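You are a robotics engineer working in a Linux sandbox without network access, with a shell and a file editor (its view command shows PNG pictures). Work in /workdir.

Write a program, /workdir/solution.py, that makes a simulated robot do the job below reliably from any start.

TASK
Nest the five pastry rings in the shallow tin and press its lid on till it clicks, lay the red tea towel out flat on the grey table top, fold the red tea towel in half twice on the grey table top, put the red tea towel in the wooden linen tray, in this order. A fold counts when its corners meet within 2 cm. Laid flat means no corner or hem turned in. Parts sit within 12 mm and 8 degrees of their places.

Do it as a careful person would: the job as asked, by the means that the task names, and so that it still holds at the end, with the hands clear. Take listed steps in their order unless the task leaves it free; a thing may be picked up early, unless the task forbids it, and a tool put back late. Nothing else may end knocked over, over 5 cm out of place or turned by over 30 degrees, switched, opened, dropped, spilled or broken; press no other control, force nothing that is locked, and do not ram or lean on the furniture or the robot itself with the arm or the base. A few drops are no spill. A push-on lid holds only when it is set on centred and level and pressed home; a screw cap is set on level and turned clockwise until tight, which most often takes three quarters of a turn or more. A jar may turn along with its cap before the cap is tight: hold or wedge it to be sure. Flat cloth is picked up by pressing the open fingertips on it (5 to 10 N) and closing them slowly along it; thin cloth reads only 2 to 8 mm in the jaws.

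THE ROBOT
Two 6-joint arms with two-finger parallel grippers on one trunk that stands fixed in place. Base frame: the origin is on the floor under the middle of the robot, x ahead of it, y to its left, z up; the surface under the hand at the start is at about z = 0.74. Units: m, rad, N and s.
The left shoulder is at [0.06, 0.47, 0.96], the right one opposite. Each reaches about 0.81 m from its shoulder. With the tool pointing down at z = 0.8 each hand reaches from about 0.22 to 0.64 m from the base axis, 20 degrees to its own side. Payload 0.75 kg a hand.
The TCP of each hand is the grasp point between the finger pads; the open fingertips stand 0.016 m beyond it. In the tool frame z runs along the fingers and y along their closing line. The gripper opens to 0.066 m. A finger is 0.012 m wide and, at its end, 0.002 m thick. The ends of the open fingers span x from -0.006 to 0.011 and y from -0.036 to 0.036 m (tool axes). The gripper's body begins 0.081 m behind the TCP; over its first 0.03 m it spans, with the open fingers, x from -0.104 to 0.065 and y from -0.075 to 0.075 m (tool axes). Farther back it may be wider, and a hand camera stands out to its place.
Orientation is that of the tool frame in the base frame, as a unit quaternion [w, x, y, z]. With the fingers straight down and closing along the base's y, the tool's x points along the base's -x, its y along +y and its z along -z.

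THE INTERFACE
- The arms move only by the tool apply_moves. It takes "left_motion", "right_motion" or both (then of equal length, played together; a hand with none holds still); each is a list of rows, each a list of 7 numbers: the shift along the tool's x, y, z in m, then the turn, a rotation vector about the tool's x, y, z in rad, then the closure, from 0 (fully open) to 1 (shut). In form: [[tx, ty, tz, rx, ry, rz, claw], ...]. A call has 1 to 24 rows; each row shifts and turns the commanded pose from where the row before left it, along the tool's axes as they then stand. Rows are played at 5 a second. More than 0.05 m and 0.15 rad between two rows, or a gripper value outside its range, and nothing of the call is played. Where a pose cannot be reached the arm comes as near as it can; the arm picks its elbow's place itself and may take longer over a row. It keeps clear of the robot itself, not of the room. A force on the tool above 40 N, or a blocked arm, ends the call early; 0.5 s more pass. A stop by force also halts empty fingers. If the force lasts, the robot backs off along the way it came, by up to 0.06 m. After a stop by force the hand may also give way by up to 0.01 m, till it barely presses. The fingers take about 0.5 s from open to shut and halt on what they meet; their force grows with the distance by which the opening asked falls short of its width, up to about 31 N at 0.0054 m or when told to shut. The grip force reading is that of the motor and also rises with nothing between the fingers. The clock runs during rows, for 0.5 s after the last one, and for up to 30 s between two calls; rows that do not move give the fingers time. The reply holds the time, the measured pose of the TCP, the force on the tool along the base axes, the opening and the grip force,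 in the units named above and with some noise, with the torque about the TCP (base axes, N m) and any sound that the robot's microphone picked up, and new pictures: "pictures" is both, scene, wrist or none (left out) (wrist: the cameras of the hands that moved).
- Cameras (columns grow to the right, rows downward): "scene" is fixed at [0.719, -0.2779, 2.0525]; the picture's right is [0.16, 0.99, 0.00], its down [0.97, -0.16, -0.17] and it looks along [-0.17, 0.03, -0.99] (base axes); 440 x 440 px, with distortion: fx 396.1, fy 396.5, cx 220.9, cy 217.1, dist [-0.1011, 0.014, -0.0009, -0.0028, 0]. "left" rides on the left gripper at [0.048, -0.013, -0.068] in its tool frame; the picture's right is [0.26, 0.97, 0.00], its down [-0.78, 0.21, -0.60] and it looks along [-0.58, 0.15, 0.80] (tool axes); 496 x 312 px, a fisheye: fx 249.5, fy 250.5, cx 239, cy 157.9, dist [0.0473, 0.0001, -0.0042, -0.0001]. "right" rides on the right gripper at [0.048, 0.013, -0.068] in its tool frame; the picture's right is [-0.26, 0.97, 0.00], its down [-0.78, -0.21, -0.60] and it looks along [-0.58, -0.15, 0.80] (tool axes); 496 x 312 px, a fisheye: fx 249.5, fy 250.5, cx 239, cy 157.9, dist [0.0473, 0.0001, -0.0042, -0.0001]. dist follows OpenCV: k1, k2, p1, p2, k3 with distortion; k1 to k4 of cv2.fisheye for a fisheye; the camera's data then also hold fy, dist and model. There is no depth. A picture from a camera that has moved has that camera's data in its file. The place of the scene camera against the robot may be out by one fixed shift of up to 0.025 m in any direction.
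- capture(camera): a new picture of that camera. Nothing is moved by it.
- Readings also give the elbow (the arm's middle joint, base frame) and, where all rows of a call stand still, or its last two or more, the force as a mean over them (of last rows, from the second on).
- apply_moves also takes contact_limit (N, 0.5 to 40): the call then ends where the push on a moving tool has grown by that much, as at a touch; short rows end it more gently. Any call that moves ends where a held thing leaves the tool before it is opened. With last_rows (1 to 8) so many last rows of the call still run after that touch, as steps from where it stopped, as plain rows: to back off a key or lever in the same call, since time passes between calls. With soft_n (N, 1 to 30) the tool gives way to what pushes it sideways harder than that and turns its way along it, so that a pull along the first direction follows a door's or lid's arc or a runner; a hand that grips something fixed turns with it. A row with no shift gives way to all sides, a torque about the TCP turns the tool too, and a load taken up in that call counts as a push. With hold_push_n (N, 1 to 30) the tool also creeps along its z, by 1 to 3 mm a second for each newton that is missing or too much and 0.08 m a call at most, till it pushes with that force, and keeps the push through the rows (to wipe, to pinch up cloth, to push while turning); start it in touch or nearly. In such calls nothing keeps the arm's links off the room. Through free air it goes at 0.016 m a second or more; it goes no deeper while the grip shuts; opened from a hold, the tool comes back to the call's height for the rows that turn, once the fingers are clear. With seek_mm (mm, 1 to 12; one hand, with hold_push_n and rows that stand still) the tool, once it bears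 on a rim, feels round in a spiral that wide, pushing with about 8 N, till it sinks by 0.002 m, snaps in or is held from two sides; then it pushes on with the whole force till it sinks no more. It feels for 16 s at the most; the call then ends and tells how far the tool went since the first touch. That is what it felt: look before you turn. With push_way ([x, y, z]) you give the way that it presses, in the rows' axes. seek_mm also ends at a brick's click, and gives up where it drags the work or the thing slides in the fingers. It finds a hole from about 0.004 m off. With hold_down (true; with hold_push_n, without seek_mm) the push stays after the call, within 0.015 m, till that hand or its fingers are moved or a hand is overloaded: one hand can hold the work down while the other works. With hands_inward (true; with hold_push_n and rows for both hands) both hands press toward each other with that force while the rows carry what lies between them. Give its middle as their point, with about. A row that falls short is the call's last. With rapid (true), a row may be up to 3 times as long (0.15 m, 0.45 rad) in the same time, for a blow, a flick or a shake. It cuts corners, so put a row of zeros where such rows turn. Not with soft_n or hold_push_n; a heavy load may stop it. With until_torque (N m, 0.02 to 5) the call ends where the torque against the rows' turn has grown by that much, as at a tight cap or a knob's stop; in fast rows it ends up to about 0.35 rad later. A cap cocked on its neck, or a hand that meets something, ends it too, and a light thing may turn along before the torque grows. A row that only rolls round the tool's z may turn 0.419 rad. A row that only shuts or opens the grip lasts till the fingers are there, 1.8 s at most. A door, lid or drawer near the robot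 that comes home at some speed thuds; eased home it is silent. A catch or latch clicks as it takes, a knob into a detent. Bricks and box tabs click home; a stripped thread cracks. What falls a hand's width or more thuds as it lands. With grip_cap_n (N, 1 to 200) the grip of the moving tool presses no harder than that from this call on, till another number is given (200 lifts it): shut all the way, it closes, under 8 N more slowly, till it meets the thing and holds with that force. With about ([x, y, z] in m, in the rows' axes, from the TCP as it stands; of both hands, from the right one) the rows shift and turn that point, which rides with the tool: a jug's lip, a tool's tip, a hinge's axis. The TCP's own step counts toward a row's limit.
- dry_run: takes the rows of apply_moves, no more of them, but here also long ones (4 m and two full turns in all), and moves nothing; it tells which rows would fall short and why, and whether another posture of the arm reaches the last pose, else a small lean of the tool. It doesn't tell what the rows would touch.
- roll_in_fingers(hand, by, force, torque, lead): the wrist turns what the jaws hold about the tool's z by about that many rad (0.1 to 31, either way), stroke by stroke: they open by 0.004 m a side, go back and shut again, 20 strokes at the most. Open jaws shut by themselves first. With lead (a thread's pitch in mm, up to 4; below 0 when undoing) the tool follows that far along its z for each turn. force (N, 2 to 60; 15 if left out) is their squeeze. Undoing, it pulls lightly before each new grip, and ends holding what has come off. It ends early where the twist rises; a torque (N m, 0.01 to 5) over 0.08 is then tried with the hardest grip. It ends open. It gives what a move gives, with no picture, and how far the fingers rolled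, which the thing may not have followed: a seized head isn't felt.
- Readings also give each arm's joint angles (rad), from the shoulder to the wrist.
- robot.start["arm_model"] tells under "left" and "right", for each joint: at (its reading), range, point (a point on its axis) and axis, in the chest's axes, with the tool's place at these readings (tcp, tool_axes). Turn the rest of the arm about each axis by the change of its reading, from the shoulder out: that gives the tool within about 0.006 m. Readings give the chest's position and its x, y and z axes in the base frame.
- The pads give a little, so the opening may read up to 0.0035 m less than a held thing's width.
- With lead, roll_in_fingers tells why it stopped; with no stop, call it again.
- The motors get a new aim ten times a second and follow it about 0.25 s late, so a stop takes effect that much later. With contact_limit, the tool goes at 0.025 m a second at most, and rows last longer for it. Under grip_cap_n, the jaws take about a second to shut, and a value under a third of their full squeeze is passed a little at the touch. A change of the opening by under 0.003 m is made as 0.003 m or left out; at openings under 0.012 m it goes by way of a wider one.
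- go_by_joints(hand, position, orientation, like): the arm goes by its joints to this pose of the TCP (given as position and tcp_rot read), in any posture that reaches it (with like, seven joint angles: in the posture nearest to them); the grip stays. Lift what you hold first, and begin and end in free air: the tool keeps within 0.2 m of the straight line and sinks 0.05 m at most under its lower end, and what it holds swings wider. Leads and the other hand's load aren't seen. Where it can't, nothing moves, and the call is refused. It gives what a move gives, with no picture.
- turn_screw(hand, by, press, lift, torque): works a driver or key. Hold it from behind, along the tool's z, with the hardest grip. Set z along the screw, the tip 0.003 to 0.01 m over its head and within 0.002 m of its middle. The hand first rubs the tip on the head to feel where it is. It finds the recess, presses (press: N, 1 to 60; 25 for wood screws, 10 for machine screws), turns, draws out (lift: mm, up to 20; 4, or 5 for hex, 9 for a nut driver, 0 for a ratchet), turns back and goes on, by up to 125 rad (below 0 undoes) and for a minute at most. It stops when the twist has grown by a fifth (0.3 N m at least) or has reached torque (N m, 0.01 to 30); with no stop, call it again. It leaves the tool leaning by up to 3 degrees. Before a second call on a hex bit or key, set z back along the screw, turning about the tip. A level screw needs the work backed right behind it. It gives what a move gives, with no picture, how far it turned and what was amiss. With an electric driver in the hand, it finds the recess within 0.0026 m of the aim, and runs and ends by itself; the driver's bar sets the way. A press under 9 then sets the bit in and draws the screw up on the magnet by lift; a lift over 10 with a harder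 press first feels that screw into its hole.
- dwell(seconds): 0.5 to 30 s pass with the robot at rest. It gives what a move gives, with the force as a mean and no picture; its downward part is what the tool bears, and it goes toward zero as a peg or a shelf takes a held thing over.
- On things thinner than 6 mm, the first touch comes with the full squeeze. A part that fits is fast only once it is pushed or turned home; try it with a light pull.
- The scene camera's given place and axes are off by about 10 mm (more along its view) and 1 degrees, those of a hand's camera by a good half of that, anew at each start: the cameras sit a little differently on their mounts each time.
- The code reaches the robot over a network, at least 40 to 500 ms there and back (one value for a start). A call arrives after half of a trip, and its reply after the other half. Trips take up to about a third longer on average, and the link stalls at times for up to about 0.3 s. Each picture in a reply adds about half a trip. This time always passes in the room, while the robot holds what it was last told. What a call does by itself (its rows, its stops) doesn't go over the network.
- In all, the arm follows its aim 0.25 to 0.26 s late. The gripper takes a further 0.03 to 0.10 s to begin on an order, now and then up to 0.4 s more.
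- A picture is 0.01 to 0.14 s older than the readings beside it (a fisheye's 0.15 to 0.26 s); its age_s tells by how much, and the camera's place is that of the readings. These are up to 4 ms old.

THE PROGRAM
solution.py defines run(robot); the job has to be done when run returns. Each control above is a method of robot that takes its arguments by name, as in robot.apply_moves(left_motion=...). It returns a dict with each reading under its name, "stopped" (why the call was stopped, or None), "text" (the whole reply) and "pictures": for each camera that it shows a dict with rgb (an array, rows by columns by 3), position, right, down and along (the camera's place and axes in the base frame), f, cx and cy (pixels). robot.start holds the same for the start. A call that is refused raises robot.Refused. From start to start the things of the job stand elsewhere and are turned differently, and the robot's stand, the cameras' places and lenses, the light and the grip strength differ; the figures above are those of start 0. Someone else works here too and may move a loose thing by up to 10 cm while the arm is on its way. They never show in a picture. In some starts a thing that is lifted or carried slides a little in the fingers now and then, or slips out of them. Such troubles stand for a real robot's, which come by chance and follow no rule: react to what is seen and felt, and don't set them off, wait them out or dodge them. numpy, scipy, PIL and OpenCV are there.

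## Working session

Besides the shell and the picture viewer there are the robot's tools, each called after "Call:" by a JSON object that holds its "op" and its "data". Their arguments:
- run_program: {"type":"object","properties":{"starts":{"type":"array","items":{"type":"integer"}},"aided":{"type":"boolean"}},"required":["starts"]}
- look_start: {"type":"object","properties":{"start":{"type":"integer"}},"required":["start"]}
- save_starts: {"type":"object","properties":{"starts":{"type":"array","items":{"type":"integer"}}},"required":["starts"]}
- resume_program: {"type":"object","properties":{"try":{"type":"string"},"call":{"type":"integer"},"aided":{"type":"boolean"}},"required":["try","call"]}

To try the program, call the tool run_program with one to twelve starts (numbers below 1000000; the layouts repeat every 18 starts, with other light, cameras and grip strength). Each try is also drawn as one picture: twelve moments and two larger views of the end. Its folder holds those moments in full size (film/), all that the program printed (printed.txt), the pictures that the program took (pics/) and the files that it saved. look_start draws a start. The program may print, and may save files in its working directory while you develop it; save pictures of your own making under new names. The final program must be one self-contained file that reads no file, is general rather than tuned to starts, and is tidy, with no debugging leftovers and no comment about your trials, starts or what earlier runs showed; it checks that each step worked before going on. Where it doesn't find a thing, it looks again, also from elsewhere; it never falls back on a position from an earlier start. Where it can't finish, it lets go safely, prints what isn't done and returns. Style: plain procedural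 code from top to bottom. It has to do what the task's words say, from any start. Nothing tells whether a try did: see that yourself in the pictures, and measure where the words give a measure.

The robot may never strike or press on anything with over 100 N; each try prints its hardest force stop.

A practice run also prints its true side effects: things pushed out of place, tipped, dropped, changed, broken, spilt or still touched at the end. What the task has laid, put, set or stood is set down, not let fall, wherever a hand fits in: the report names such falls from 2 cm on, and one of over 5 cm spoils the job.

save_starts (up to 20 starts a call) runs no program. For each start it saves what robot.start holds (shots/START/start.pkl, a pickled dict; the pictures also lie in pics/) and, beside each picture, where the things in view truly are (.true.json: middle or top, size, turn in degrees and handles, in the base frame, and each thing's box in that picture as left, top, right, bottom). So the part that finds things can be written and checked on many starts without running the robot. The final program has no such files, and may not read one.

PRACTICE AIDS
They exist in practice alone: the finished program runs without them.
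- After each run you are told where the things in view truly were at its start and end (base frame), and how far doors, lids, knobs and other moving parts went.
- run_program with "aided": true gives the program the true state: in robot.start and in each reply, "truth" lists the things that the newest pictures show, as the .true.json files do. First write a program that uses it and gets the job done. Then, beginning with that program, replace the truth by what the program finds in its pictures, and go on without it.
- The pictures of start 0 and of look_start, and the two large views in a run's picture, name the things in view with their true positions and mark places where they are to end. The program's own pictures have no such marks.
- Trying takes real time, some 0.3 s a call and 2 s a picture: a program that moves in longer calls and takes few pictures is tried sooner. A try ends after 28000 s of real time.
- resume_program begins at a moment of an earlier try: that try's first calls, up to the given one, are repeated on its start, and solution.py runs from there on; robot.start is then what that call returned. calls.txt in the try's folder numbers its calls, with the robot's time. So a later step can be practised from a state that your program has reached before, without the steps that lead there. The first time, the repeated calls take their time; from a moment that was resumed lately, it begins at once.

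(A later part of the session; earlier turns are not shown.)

```bash
cd /workdir; cat src/10_base.py src/20_motion.py
```

```text
"""Nest the pastry rings in the tin, press its lid on, then spread, fold and put away the tea towel."""
import cv2
import numpy as np
from scipy import ndimage, sparse
from scipy.linalg import block_diag
from scipy.optimize import least_squares, minimize
from scipy.sparse.csgraph import connected_components
from scipy.spatial import cKDTree
from scipy.spatial.transform import Rotation

HANDS = ('left', 'right')
SIDE = {'left': 1.0, 'right': -1.0}
UP = np.array([0.0, 0.0, 1.0])
JAW = 0.066                 # widest opening
TIP = 0.016                 # fingertips beyond the TCP
FINGER = [(0.016, -0.002, 0.009, 0.002), (-0.010, -0.008, 0.012, 0.011), (-0.035, -0.014, 0.016, 0.025),
          (-0.055, -0.020, 0.020, 0.050), (-0.068, -0.030, 0.005, 0.050)]   # sections: z, least x, most x, thickness
GRIPPER = np.array([[x, side * y, -0.081] for x, y in ((0.072, 0.04), (0.02, 0.078), (-0.045, 0.05)) for side in (-1, 1)])
TRUNK = np.array([0.162, 0.91])     # front and top of the platform that the arms stand on
UPPER_ARM = np.array([0.05955, 0.0, 0.3])
FOREARM = 0.3
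WRIST = 0.1998
JOINT_LOW = np.array([-2.9, -1.7, 0.25, -2.9, 0.25, -2.9])
JOINT_HIGH = np.array([2.9, 1.195, 3.0, 2.9, 2.15, 2.9])
MID_POSTURE = np.array([0.7, 0.4, 1.4, 0.0, 1.4, 0.7])

S = {}                      # what is known about the robot and the table right now


class Trouble(Exception):
    """A step could not be done."""


# ---------------------------------------------------------------- geometry

def unit(v):
    v = np.asarray(v, float)
    return v / np.maximum(np.linalg.norm(v, axis=-1, keepdims=True), 1e-12)


def norm(v):
    return np.linalg.norm(v, axis=-1)


def rot(v):
    return cv2.Rodrigues(np.asarray(v, float))[0]


def rotvec(R):
    return Rotation.from_matrix(R).as_rotvec()


def rot_z(a):
    c, s = np.cos(a), np.sin(a)
    return np.array([[c, -s, 0], [s, c, 0], [0, 0, 1.0]])


def rot_y(a):
    c, s = np.cos(a), np.sin(a)
    return np.array([[c, 0, s], [0, 1.0, 0], [-s, 0, c]])


def swing(a, b):
    """The smallest turn that takes direction a to direction b."""
    axis = np.cross(a, b)
    return rot(unit(axis) * np.arctan2(norm(axis), np.dot(a, b)))


def degrees_between(a, b):
    return np.degrees(np.arccos(np.clip(unit(a) @ unit(b), -1, 1)))


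def heading(v):
    return np.degrees(np.arctan2(v[1], v[0]))


def level(degrees):
    """The level direction with this heading."""
    return np.array([np.cos(np.radians(degrees)), np.sin(np.radians(degrees)), 0.0])


def at_height(p, z):
    return np.array([p[0], p[1], z])


def hand_axes(yaw=0.0, tilt=0.0, roll=0.0):
    """Fingers down and camera facing heading yaw; tilt swings the fingertips forward (degrees)."""
    return rot_z(np.radians(yaw)) @ rot_y(-np.radians(tilt)) @ rot([np.radians(roll), 0, 0]) @ np.diag([-1.0, 1.0, -1.0])


# ---------------------------------------------------------------- arm model

def shoulder(h):
    return np.array([0.06, 0.47 * SIDE[h], 0.96])


def forward(h, q):
    """Tool pose of the ideal arm at joint angles q."""
    s = -SIDE[h]
    upper = rot_z(s * q[0]) @ rot_y(q[1])
    fore = upper @ rot_y(q[2])
    R = fore @ rot_z(s * q[3]) @ rot_y(q[4]) @ rot_z(s * q[5])
    return shoulder(h) + upper @ UPPER_ARM + FOREARM * fore[:, 2] + WRIST * R[:, 2], R


def inverse(h, p, R):
    """Joint angles of the ideal arm, elbow up; the arm is stretched toward a pose that is too far."""
    s = -SIDE[h]
    w = p - WRIST * R[:, 2] - shoulder(h)
    turn = np.arctan2(w[1], w[0])
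    length, crook = norm(UPPER_ARM), np.arctan2(UPPER_ARM[0], UPPER_ARM[2])
    bend = np.arccos(np.clip((w @ w - length ** 2 - FOREARM ** 2) / (2 * length * FOREARM), -1, 1))
    lean = np.arctan2(np.hypot(w[0], w[1]), w[2]) - np.arctan2(FOREARM * np.sin(bend), length + FOREARM * np.cos(bend))
    M = (rot_z(turn) @ rot_y(lean + bend)).T @ R
    return np.array([s * turn, lean - crook, bend + crook, s * np.arctan2(M[1, 2], M[0, 2]),
                     np.arccos(np.clip(M[2, 2], -1, 1)), s * np.arctan2(M[2, 1], -M[2, 0])])


def true_tool(h, q, errors):
    """Tool pose at read joint angles q. errors: joint zeros, camera mount, arm base, joint gains (6 each)."""
    p, R = forward(h, q + errors[:6] + errors[18:24] * (q - MID_POSTURE))
    B = rot(errors[15:18])
    return shoulder(h) + errors[12:15] + B @ (p - shoulder(h)), B @ R


def true_camera(h, q, errors):
    p, R = true_tool(h, q, errors)
    place, axes = S['mount'][h]
    return p + R @ (place + errors[6:9]), R @ rot(errors[9:12]) @ axes


def joints_for(h, p, R):
    """The joint readings at which the tool truly has this pose."""
    e = S['errors'][h]
    B = rot(e[15:18])
    q = inverse(h, shoulder(h) + B.T @ (p - shoulder(h) - e[12:15]), B.T @ R)
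    return (q - e[:6] + e[18:24] * MID_POSTURE) / (1 + e[18:24])


def slack(h, p, R):
    """How far the joints stay from their ends (rad) and the gripper from the trunk (0.1 m); below 0 is out of reach."""
    q = joints_for(h, p, R)
    p, R = forward(h, q)
    body = p + GRIPPER @ R.T
    return min(np.min(q - JOINT_LOW), np.min(JOINT_HIGH - q), 10 * np.min(np.max(body[:, ::2] - TRUNK, axis=1)))


def read_pose(h):
    w, x, y, z = S['reading'][h + '_tcp_rot']
    return np.array(S['reading'][h + '_position'], float), Rotation.from_quat([x, y, z, w]).as_matrix()


def read_joints(h):
    return inverse(h, *read_pose(h))


def tool(h):
    """Where the tool truly is."""
    return true_tool(h, read_joints(h), S['errors'][h])


def gap(h):
    return S['reading'][h + '_finger_gap']


# ---------------------------------------------------------------- moving

def call(control, **arguments):
    reply = getattr(S['robot'], control)(**arguments)
    S['reading'] = {**S['reading'], **reply}
    S['heard'] += str(reply.get('heard') or '')
    return reply


def play(paths, claws=None, pictures=None, **options):
    """Send the hands through lists of commanded poses, one pose a row. Returns the last reply."""
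    count = len(next(iter(paths.values())))
    for first in range(0, count, 24):
        motions = {}
        for h, poses in paths.items():
            rows = []
            for k in range(first, min(first + 24, count)):
                (p0, R0), (p, R) = S['command'][h], poses[k]
                if claws and h in claws:
                    S['claw'][h] = float(np.clip(claws[h][k], 0, 1))
                rows.append([float(v) for v in (*(R0.T @ (p - p0)), *rotvec(R0.T @ R), S['claw'][h])])
                S['command'][h] = (p, R)
            motions[h + '_motion'] = rows
        if pictures and first + 24 >= count:
            options['pictures'] = pictures
        reply = call('apply_moves', **motions, **options)
        if reply['stopped'] or 'out of reach' in reply['text']:
            print('a move fell short:', reply['stopped'] or [reply[k] for k in reply if 'out of reach' in k])
            for h in paths:
                S['command'][h] = read_pose(h)
                S['adrift'].add(h)
            break
    return reply


def between(a, b, t):
    return a[0] + t * (b[0] - a[0]), a[1] @ rot(t * rotvec(a[1].T @ b[1]))


def eased(courses, speed, spin=0.6):
    """Rows along routes of commanded poses, with a soft start and end so that the arm does not overshoot."""
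    cost = np.max([[max(norm(b[0] - a[0]) / speed, norm(rotvec(a[1].T @ b[1])) / spin, 1e-6)
                    for a, b in zip(route, route[1:])] for route in courses.values()], axis=0)
    marks = np.r_[0, np.cumsum(cost)] / 0.2
    for count in range(1, 400):
        k = np.arange(count)
        pace = np.minimum(1.0, np.minimum((k + 1) / 2.5, ((count - k) / 4.0) ** 1.5))
        if pace.sum() >= marks[-1]:
            break
    places = np.interp(np.cumsum(pace) / pace.sum() * marks[-1], marks, np.arange(len(marks)))
    index = np.minimum(places.astype(int), len(cost) - 1)
    return {h: [between(route[i], route[i + 1], t - i) for i, t in zip(index, places)] for h, route in courses.items()}


def friction_lead(h, q, ways):
    """How far the command must lie beyond q for the joints to get there, moving these ways (-1 to 1)."""
    load = 1.0 + 2.6 * np.sin(q[1]) + 1.0 * np.sin(q[1] + q[2])
    rising = np.array([-0.006, -0.008 * load, -0.008, -0.006, -0.007, -0.006])
    sinking = np.array([0.006, 0.007, 0.012, 0.006, 0.007, 0.006])
    share = (np.clip(ways, -1, 1) + 1) / 2
    learned = S['lead'][h]
    return (1 - share) * (rising + learned[0]) + share * (sinking + learned[1])


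def travel(ways, speed=0.22, claws=None, rest=0, **options):
    """Take the hands through lists of true poses (of equal length)."""
    courses, ends = {}, {}
    for h, poses in ways.items():
        before, last = read_joints(h), tool(h)
        courses[h] = [S['command'][h]]
        for pose in poses:
            q = joints_for(h, *pose)
            share = min(1.0, 0.03 / max(norm(pose[0] - last[0]), 0.2 * norm(rotvec(last[1].T @ pose[1])), 1e-6))
            near = before if share == 1.0 else joints_for(h, *between(pose, last, share))
            way = np.clip((q - near) / 0.0012, -1, 1)
            courses[h].append(forward(h, q + friction_lead(h, q, way)))
            before, last = q, pose
        ends[h] = (q, way)
    paths = {h: path + path[-1:] * rest for h, path in eased(courses, speed).items()}
    count = len(next(iter(paths.values())))
    reply = play(paths, {h: [c] * count for h, c in (claws or {}).items()}, **options)
    S['last aim'] = ends
    return reply


def move(h, p, R, claw=None, **options):
    return travel({h: [(np.asarray(p, float), R)]}, claws=None if claw is None else {h: claw}, **options)


def learn_friction(h):
    """Take what the last move through free air left over into the lead of later ones."""
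    q, way = S['last aim'][h]
    miss = np.clip(q - read_joints(h), -0.012, 0.012) * (np.abs(way) > 0.9)
    S['lead'][h] += np.array([np.where(way < 0, 0.7, 0.3), np.where(way > 0, 0.7, 0.3)]) * miss
    S['lead'][h] = np.clip(S['lead'][h], -0.025, 0.025)


def settle_both(poses, within=0.0015, tries=2, **options):
    """Move one or both hands through free air, then take up what the joints' friction has left over."""
    for _ in range(tries):
        reply = travel({h: [pose] for h, pose in poses.items()}, **{'speed': 0.1, **options})
        for h in poses:
            learn_friction(h)
        if all(norm(tool(h)[0] - p) < within for h, (p, R) in poses.items()):
            break
    return reply


def settle(h, p, R, within=0.0008, tries=3, **options):
    return settle_both({h: (p, R)}, within, tries, **options)


def resync(h):
    """Bring the robot's aim and ours together again after a move that fell short."""
    p, R = read_pose(h)
    x, y, z, w = Rotation.from_matrix(R).as_quat()
    try:
        call('go_by_joints', hand=h, position=p.tolist(), orientation=[w, x, y, z])
    except S['robot'].Refused:
        pass
    S['command'][h] = (p, R)
    S['adrift'].discard(h)


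def raised(pose, height):
    return at_height(pose[0], max(pose[0][2], height)), pose[1]


def routes(starts, goals):
    """Poses from start to goal for each hand, straight in the joints so that none passes its end, and without a dip."""
    ends = {h: (joints_for(h, *starts[h]), joints_for(h, *goals[h])) for h in goals}
    steps = np.linspace(0, 1, int(max(np.abs(b - a).max() for a, b in ends.values()) / 0.15) + 2)[1:]
    return {h: [raised(true_tool(h, a + t * (b - a), S['errors'][h]), min(starts[h][0][2], goals[h][0][2])) for t in steps]
            for h, (a, b) in ends.items()}


def fly_both(goals, height, claw=None, **options):
    """One or both hands go up to a safe height, across, and down to their goals."""
    for h in S['adrift'] & set(goals):
        resync(h)
    starts = {h: raised(tool(h), height) for h in goals}
    across = routes(starts, {h: raised(goal, height) for h, goal in goals.items()})
    up = int(any(starts[h][0][2] > tool(h)[0][2] + 0.003 for h in goals))
    down = int(any(p[2] < height for p, _ in goals.values()))
    return travel({h: [starts[h]] * up + across[h] + [goals[h]] * down for h in goals},
                  claws=None if claw is None else {h: claw for h in goals}, **options)


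def fly(h, goal, height, claw=None, **options):
    return fly_both({h: goal}, height, claw, **options)


def handiest(h, choices, hindrance=None):
    """Of choices (cost, pose, more places to be reached with its axes), the pose that suits the arm best."""
    best = (np.inf, None)
    for cost, (p, R), places in sorted(choices, key=lambda choice: choice[0]):
        if cost >= best[0]:
            break
        room = min(slack(h, place, R) for place in (p, *places))
        cost += 15 * max(0.0, 0.14 - room) + 50 * max(0.0, 0.04 - room)
        if cost < best[0] and room > 0:
            best = min(best, (cost + (hindrance(p, R) if hindrance else 0), (p, R)), key=lambda choice: choice[0])
    if best[1] is None:
        raise Trouble('a place is out of reach')
    return best[1]


def claw_for(width):
    return 1 - min(width, JAW) / JAW


def jaws(widths, rows=3, **options):
    """Open or shut the fingers gradually while the hands stay."""
    claws = {h: list(np.linspace(S['claw'][h], claw_for(w), rows + 1)[1:]) + [claw_for(w)] for h, w in widths.items()}
    return play({h: [S['command'][h]] * (rows + 1) for h in widths}, claws, **options)


def begin(robot):
    S.update(robot=robot, reading=dict(robot.start), adrift=set(), heard='', held=None, things={})
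    S['command'] = {h: read_pose(h) for h in HANDS}
    S['claw'] = {h: claw_for(gap(h)) for h in HANDS}
    S['errors'] = {h: np.zeros(24) for h in HANDS}
    S['lead'] = {h: np.zeros((2, 6)) for h in HANDS}
```

```bash
cd /workdir; cat src/70_cloth.py
```

```text
# ---------------------------------------------------------------- seeing the towel

TOWEL = np.array([0.51, 0.35])
CLOTH_TOP = TABLE + 0.003


def cloth_pixels(view, points, step):
    """For points of a level plane: whether this picture shows them, and whether it shows the towel there."""
    uv = project(view, points)
    t, light = sample(view['tint'], uv), np.exp(sample(view['shade'], uv)[..., 1]) - 25
    redness = cv2.GaussianBlur(t[..., 0] + 0.6 * t[..., 1], (0, 0), 0.0008 / step)
    seen = sample(view['free'], uv) > 0.99
    red = cv2.morphologyEx(((redness > 0.33) & seen & (t[..., 1] > -0.45)).astype(np.uint8), cv2.MORPH_OPEN, disc(1))
    near = seen & (cv2.dilate(red, disc(int(0.022 / step))) > 0)
    grey = near & (np.abs(redness) < 0.04)
    table = np.percentile(light[grey], 60) if grey.any() else 0
    pale = near & (redness > 0.05) & (t[..., 1] > -0.17) & (light > 1.06 * table)
    cloth = cv2.morphologyEx(((red > 0) | pale).astype(np.uint8), cv2.MORPH_CLOSE, disc(int(0.004 / step)))
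    cloth = cv2.morphologyEx(ndimage.binary_fill_holes(cloth).astype(np.uint8), cv2.MORPH_OPEN, disc(int(0.002 / step)))
    dark = cv2.dilate(((light < 0.45 * table) & (cloth == 0)).astype(np.uint8), disc(2))
    return seen & (dark == 0), cloth


def chart(views, low, high, z=CLOTH_TOP, step=0.001):
    """A map of a level plane: 1 on the towel, 0 off it and 0.5 where no picture tells."""
    points = plane(low, high, z, step)
    total, weights = 0.5e-9, 1e-9
    for view in views:
        seen, cloth = cloth_pixels(view, points, step)
        ray = view['place'] - points
        weight = seen * (ray[..., 2] / norm(ray) ** 3) ** 2
        total, weights = total + weight * cloth, weights + weight
    return dict(points=points, step=step, cloth=(total / weights).astype(np.float32))


def on_chart(plan, points):
    return sample(plan['cloth'], ((points[..., :2] - plan['points'][0, 0, :2]) / plan['step'])[..., ::-1], 0.5)


def find_corner(plan, guess, inward, radius=0.04):
    """The towel's corner near this place that opens about this way: its tip, its middle heading and a score."""
    plan = dict(plan, cloth=cv2.GaussianBlur(plan['cloth'], (0, 0), 0.0015 / plan['step']))
    along = np.arange(0.004, 0.05, 0.003)[:, None]

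    def score(tip, first, last):
        total = 0
        for way, side in ((first, 90), (last, -90)):
            hem = tip[..., None, :] + along * level(way)
            for offset in (0.003, 0.012, -0.003, -0.012):
                total = total + np.sign(offset) * on_chart(plan, hem + offset * level(way + side)).mean(-1) / 4
        return total

    tips = plane(guess - radius, guess + radius, plan['points'][0, 0, 2], 0.003).reshape(-1, 3)
    ways = inward + np.arange(-48, 49, 8)
    scores = np.array([score(tips, way - 45, way + 45) for way in ways])
    i, j = np.unravel_index(scores.argmax(), scores.shape)
    start = np.r_[1000 * tips[j, :2], ways[i] - 45, ways[i] + 45]
    fit = minimize(lambda x: 2e-4 * (x[3] - x[2] - 90) ** 2 - score(at_height(x / 1000, 0), x[2], x[3]), start,
                   method='Nelder-Mead', options=dict(initial_simplex=np.r_[[start], start + 3 * np.eye(4)], xatol=0.1))
    corner = at_height(fit.x / 1000, tips[0, 2]), fit.x[2:].mean(), -fit.fun
    keep_chart(plan, [corner])
    return corner


def towel_outline(plan):
    """The points of the largest patch of towel on a map."""
    labels, count = ndimage.label(plan['cloth'] > 0.6)
    sizes = np.bincount(labels.ravel())[1:]
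    if not count or sizes.max() * plan['step'] ** 2 < 0.01:
        raise Trouble('the towel was not found')
    return plan['points'][labels == 1 + sizes.argmax()]


def outermost(points, way):
    return points[np.argmax(points @ level(way))]


def find_back(views):
    """How far ahead the table top is clear: up to the first shadow and edge that run across it."""
    points = plane((0.66, -0.32), (0.86, 0.04), TABLE, 0.002)
    shade = mosaic(views, points, lambda view: view['shade'][..., 2])
    edges = np.median(np.abs(shade[4:] - shade[:-4]) * (shade[4:] * shade[:-4] > 0), axis=1)
    return points[2 + np.argmax(np.r_[edges[:-1] > 0.045, True]), 0, 0] + 0.018


# ---------------------------------------------------------------- handling cloth

PAD = np.array([PAD_X, 0.0, TIP])       # the middle between the fingertips, in the tool's axes
REST = {'left': (np.array([0.30, 0.24, 0.97]), hand_axes(-40)), 'right': (np.array([0.30, -0.40, 0.97]), hand_axes(20))}


def tips(h):
    p, R = tool(h)
    return p + R @ PAD


def posed(point, R):
    """The tool pose with the fingertips at this point."""
    return point - R @ PAD, R


def leaning(point, yaw, toward, degrees):
    """The tool pose with the fingertips at this point, swung toward a heading."""
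    return posed(point, rot(np.radians(degrees) * np.cross(level(toward), UP)) @ hand_axes(yaw))


def reaching(h, point, yaw):
    """The tool pose with the fingertips at this point and this heading, leaning no more than the reach needs."""
    outward, best = level(heading(point - shoulder(h))), (-np.inf, None)
    near = norm((point - shoulder(h))[:2]) < 0.6 and point[0] < 0.3
    for tilt in np.radians(np.arange(0, 112, 2)):
        z = np.sin(tilt) * (level(180) if near and point[2] < 0.9 else outward) - np.cos(tilt) * UP
        y = unit(np.cross(level(yaw), z))
        R = np.array([np.cross(y, z), y, z]).T
        best = max(best, (slack(h, point - R @ PAD, R), (point - R @ PAD, R)), key=lambda choice: choice[0])
        if best[0] > 0.1:
            break
    return best[1]


def rest_hand(h):
    fly(h, REST[h], 0.9, claw=0)


def overhead_pose(h, point, distance, yaw):
    """A pose from which the hand's camera sees a point as nearly from straight above as the arm allows."""
    choices = []
    for turn in (0, -20, 20, -40, 40):
        for tilt in range(-25, 41, 5):
            R = hand_axes(yaw + turn, tilt)
            choices.append((abs(turn) / 40 + (tilt + 25) / 20, (viewing(h, point, R, distance), R), []))
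    return handiest(h, choices)


def look_from(poses):
    reply = fly_both(poses, 0.83, claw=0, rest=2, pictures='wrist')
    return {h: look(h, reply) for h in poses}


def corner_in(view, guess, inward, z=CLOTH_TOP):
    S['charted'] = view
    return find_corner(chart([view], guess - 0.11, guess + 0.11, z), guess, inward)


def see_corners(guesses):
    """Each hand looks closely at a corner, given as (place, heading inward, heading of the hand)."""
    views = look_from({h: overhead_pose(h, place + 0.02 * level(inward), 0.19, yaw)
                       for h, (place, inward, yaw) in guesses.items()})
    S.setdefault('pics', []).extend(views.values())
    return {h: corner_in(views[h], place, inward, place[2]) for h, (place, inward, _) in guesses.items()}


def bear_down(poses, force):
    """Lower the aims below these poses until each tool bears so many newtons more than in free air.
    The soft joints would let the fingertips slide away from the shoulder, so the aims also come in."""
    aims, lowering = {h: p.copy() for h, (p, R) in poses.items()}, list(poses)
    for _ in range(10):
        travel({h: [(aims[h], poses[h][1])] for h in lowering}, speed=0.07)
        for h in list(lowering):
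            missing = min(force + 3.5 - S['reading'][h + '_contact_force'][2], 8)
            outward = at_height(aims[h] - shoulder(h), 0)
            if missing < 1.5 or h in S['adrift']:
                lowering.remove(h)
            else:
                astray = at_height(tips(h) - poses[h][0] - poses[h][1] @ PAD, 0)
                aims[h] = aims[h] - 0.6 * astray - missing * (0.0006 * unit(outward) + (0.0002 + 0.003 * outward @ outward) * UP)
        if not lowering:
            break
    return aims


def slide(strokes, force=5):
    """Press the shut fingertips on the cloth and draw it along the table, each hand from a start to an end."""
    ways = {h: [reaching(h, start + t * (end - start), 0) for t in (0.0, 0.5, 1.0)] for h, (start, end) in strokes.items()}
    fly_both({h: (way[0][0] + 0.03 * UP, way[0][1]) for h, way in ways.items()}, 0.81, claw=1)
    aims = bear_down({h: way[0] for h, way in ways.items()}, force)
    travel({h: [(p + aims[h] - way[0][0], R) for p, R in way[1:]] for h, way in ways.items()}, speed=0.08)
    travel({h: [(tool(h)[0] + 0.04 * UP, tool(h)[1])] for h in ways})


def work_jaws(hands, widths):
    """Take the fingers through these openings, one a row. The hands stir a little so that no row waits."""
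    stirs = [0.001 * (k % 2) * UP for k in range(len(widths))][::-1]
    play({h: [(S['command'][h][0] + stir, S['command'][h][1]) for stir in stirs] for h in hands},
         {h: [claw_for(w) for w in widths] for h in hands})


def squeeze(hands):
    """Fingers that halt early on cloth are opened a little and shut again until they hold it firmly."""
    for _ in range(3):
        weak = [h for h in hands if S['reading'][h + '_grip_force'] < 14]
        if not weak:
            break
        work_jaws(weak, [max(0.0035, *(gap(h) + 0.0005 for h in weak))] * 2)
        work_jaws(weak, [0.0] * 2)


def has_cloth(h):
    return 0.0008 < gap(h) < 0.012


def pinching_pose(h, point, inward, side):
    """The fingertips round this point, closing along a heading; the hand leans along the ridge if it has to."""
    choices = []
    for tilt in range(-40, 46, 5):
        p, R = posed(point, hand_axes(inward + side, tilt))
        choices.append((abs(tilt) / 20, (p, R), [p - 0.012 * UP, p - [0.012, 0, 0]]))
    return handiest(h, choices)


def fingertips(h, inward):
    """The ends of the outer and the inner finger."""
    across = tool(h)[1][:, 1] * np.sign(tool(h)[1][:, 1] @ inward) * (gap(h) / 2 + 0.001)
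    return tips(h) - across, tips(h) + across


def rocked(pose, inward, angle):
    """A pose turned about its fingertips; a positive angle lowers the outer finger."""
    R = rot(angle * np.cross(inward, UP)) @ pose[1]
    return pose[0] + (pose[1] - R) @ PAD, R


def set_fingers(poses, inward, width, force):
    """Press the open fingertips down so that both bear. Returns by how much the inner one stands higher."""
    def rock(angles):
        play({h: [rocked(S['command'][h], inward[h], angle)] for h, angle in angles.items()})
        return {h: np.array(fingertips(h, inward[h]))[:, 2] for h in poses}

    fly_both({h: (p + 0.045 * UP, R) for h, (p, R) in poses.items()}, 0.81, claw=claw_for(width))
    settle_both({h: (p + 0.025 * UP, R) for h, (p, R) in poses.items()})
    bear_down(poses, force)
    on_outer = rock({h: 0.06 for h in poses})
    heights = rock({h: -0.12 for h in poses})
    steps = {h: heights[h][1] - on_outer[h][0] for h in poses}
    for _ in range(4):
        misses = {h: (steps[h] + 0.0002 + heights[h][0] - heights[h][1]) / (width + 0.002) for h in poses}
        if max(np.abs(list(misses.values()))) < 0.005:
            break
        heights = rock(misses)
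    print('steps', {h: round(1000 * v, 1) for h, v in steps.items()}, 'off', [((tips(h) - p - R @ PAD) * 1000).round(1) for h, (p, R) in poses.items()])
    return steps


def pinch(poses, inward, width=0.044):
    """Press the open fingertips on the cloth, shut them along it and lift a little."""
    set_fingers(poses, inward, width, 8)
    work_jaws(poses, [*np.linspace(width, 0.012, 9)[1:], 0.0, 0.0, 0.0])
    squeeze(poses)
    travel({h: [(at_height(p, tool(h)[0][2] + 0.02), R)] for h, (p, R) in poses.items()}, speed=0.08)
    print('pinched', [(h, gap(h), S['reading'][h + '_grip_force']) for h in poses])


def scrape(poses, inward, width):
    """Pinch up all layers at an edge: the inner finger pins them, the outer one pushes their hems along the table."""
    steps = set_fingers(poses, inward, width, 7)
    pins = {h: fingertips(h, inward[h])[1] for h in poses}
    start, lead = dict(S['command']), {h: 0.003 * inward[h] for h in poses}
    widths = np.linspace(width, 0.012, 11)
    for first in (1, 6):
        paths = {}
        for h in poses:
            step = np.clip(steps[h], 0.0, 0.005)
            paths[h] = [rocked((start[h][0] + lead[h] + inward[h] * (width - w) / 2, start[h][1]), inward[h],
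                               step / (max(w, 0.016) + 0.002) - step / (width + 0.002)) for w in widths[first:first + 5]]
            paths[h].append((paths[h][-1][0] - 0.001 * UP, paths[h][-1][1]))
        if play(paths, {h: [claw_for(w) for w in widths[first - 1:first + 5]] for h in poses})['stopped']:
            break
        for h in poses:
            lead[h] = lead[h] + 0.7 * ((pins[h] - fingertips(h, inward[h])[1]) @ inward[h]) * inward[h]
    work_jaws(poses, [0.0, 0.0])
    squeeze(poses)
    S['adrift'].clear()
    print('pin moved', {h: round(float((tips(h) - pins[h]) @ inward[h] * 1000), 1) for h in poses})
    travel({h: [posed(tips(h) + 0.025 * UP, R)] for h, (p, R) in poses.items()}, speed=0.08)
    print('scraped', [(h, gap(h), S['reading'][h + '_grip_force']) for h in poses])


def scrape_corners(found, sides):
    """Pinch up these corners across their diagonals. Returns where the fingers hold them, from their tips."""
    width = 0.054
    scrape({h: pinching_pose(h, at_height(tip, CLOTH_TOP) + (width / 2 - 0.004) * level(way), way, sides[h])
            for h, (tip, way, _) in found.items()}, {h: level(way) for h, (_, way, _) in found.items()}, width)
    return {h: at_height(tips(h) - tip, 0) for h, (tip, _, _) in found.items()}


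def turn_on_table(middle, goal, turn, radius):
    """Two fingertips press the folded towel and turn it (degrees) while its middle slides to a goal."""
    ways = {h: [] for h in HANDS}
    for t in np.linspace(0, 1, 13):
        share = min(1.0, 1.2 * t)
        place = middle + t ** 2 * (goal - middle) + np.sin(np.pi * share) * np.array([0.01, -0.02, 0])
        across = 105 + (share - 0.5) * turn
        for h in HANDS:
            point = at_height(place, CLOTH_TOP) + SIDE[h] * (radius + min(0.002, 0.01 * t)) * level(across)
            ways[h].append(reaching(h, point, across - 100 + 20 * SIDE[h]))
    fly_both({h: (way[0][0] + 0.04 * UP, way[0][1]) for h, way in ways.items()}, 0.81, claw=1)
    aims = bear_down({h: way[0] for h, way in ways.items()}, 5)
    travel({h: [(p + aims[h] - way[0][0], R) for p, R in way[1:]] for h, way in ways.items()}, speed=0.08)
    travel({h: [(tool(h)[0] + 0.04 * UP, tool(h)[1])] for h in HANDS})


def holding_poses(marks, half):
    """Poses of both hands that hold an edge, for marks (x, y, z and the heading across the edge) of its middle."""
    poses = {h: [reaching(h, np.array(middle) + half * level(ahead + 90 * SIDE[h]), ahead + S['facing'][h])
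                 for *middle, ahead in marks] for h in HANDS}
    return poses


def carry(marks, half, **options):
    """Take the edge that both hands hold through these marks, the hands ending twice half apart."""
    across = tips('left') - tips('right')
    marks = np.array([[*(tips('left') + tips('right')) / 2, heading(across) - 90], *marks])
    dense = np.concatenate([np.linspace(a, b, int(max(norm(b[:3] - a[:3]) / 0.04, abs(b[3] - a[3]) / 15)) + 2)[1:]
                            for a, b in zip(marks, marks[1:])])
    reply = travel(holding_poses(dense, half), **{'speed': 0.2, **options})
    if not all(has_cloth(h) for h in HANDS):
        raise Trouble('the towel slipped out of the fingers')
    return reply


def sweep(marks, half):
    """Take the held edge through these marks quickly, one a row."""
    paths = {}
    for h, poses in holding_poses(marks, half).items():
        q = [read_joints(h)] + [joints_for(h, *pose) for pose in poses]
        paths[h] = [forward(h, b + friction_lead(h, b, (b - a) / 0.01)) for a, b in zip(q, q[1:])]
    play(paths, rapid=True)


def release(hands=HANDS):
    jaws({h: 0.05 for h in hands}, rows=3)
    travel({h: [(tool(h)[0] + 0.08 * UP, tool(h)[1])] for h in hands}, speed=0.12)
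```

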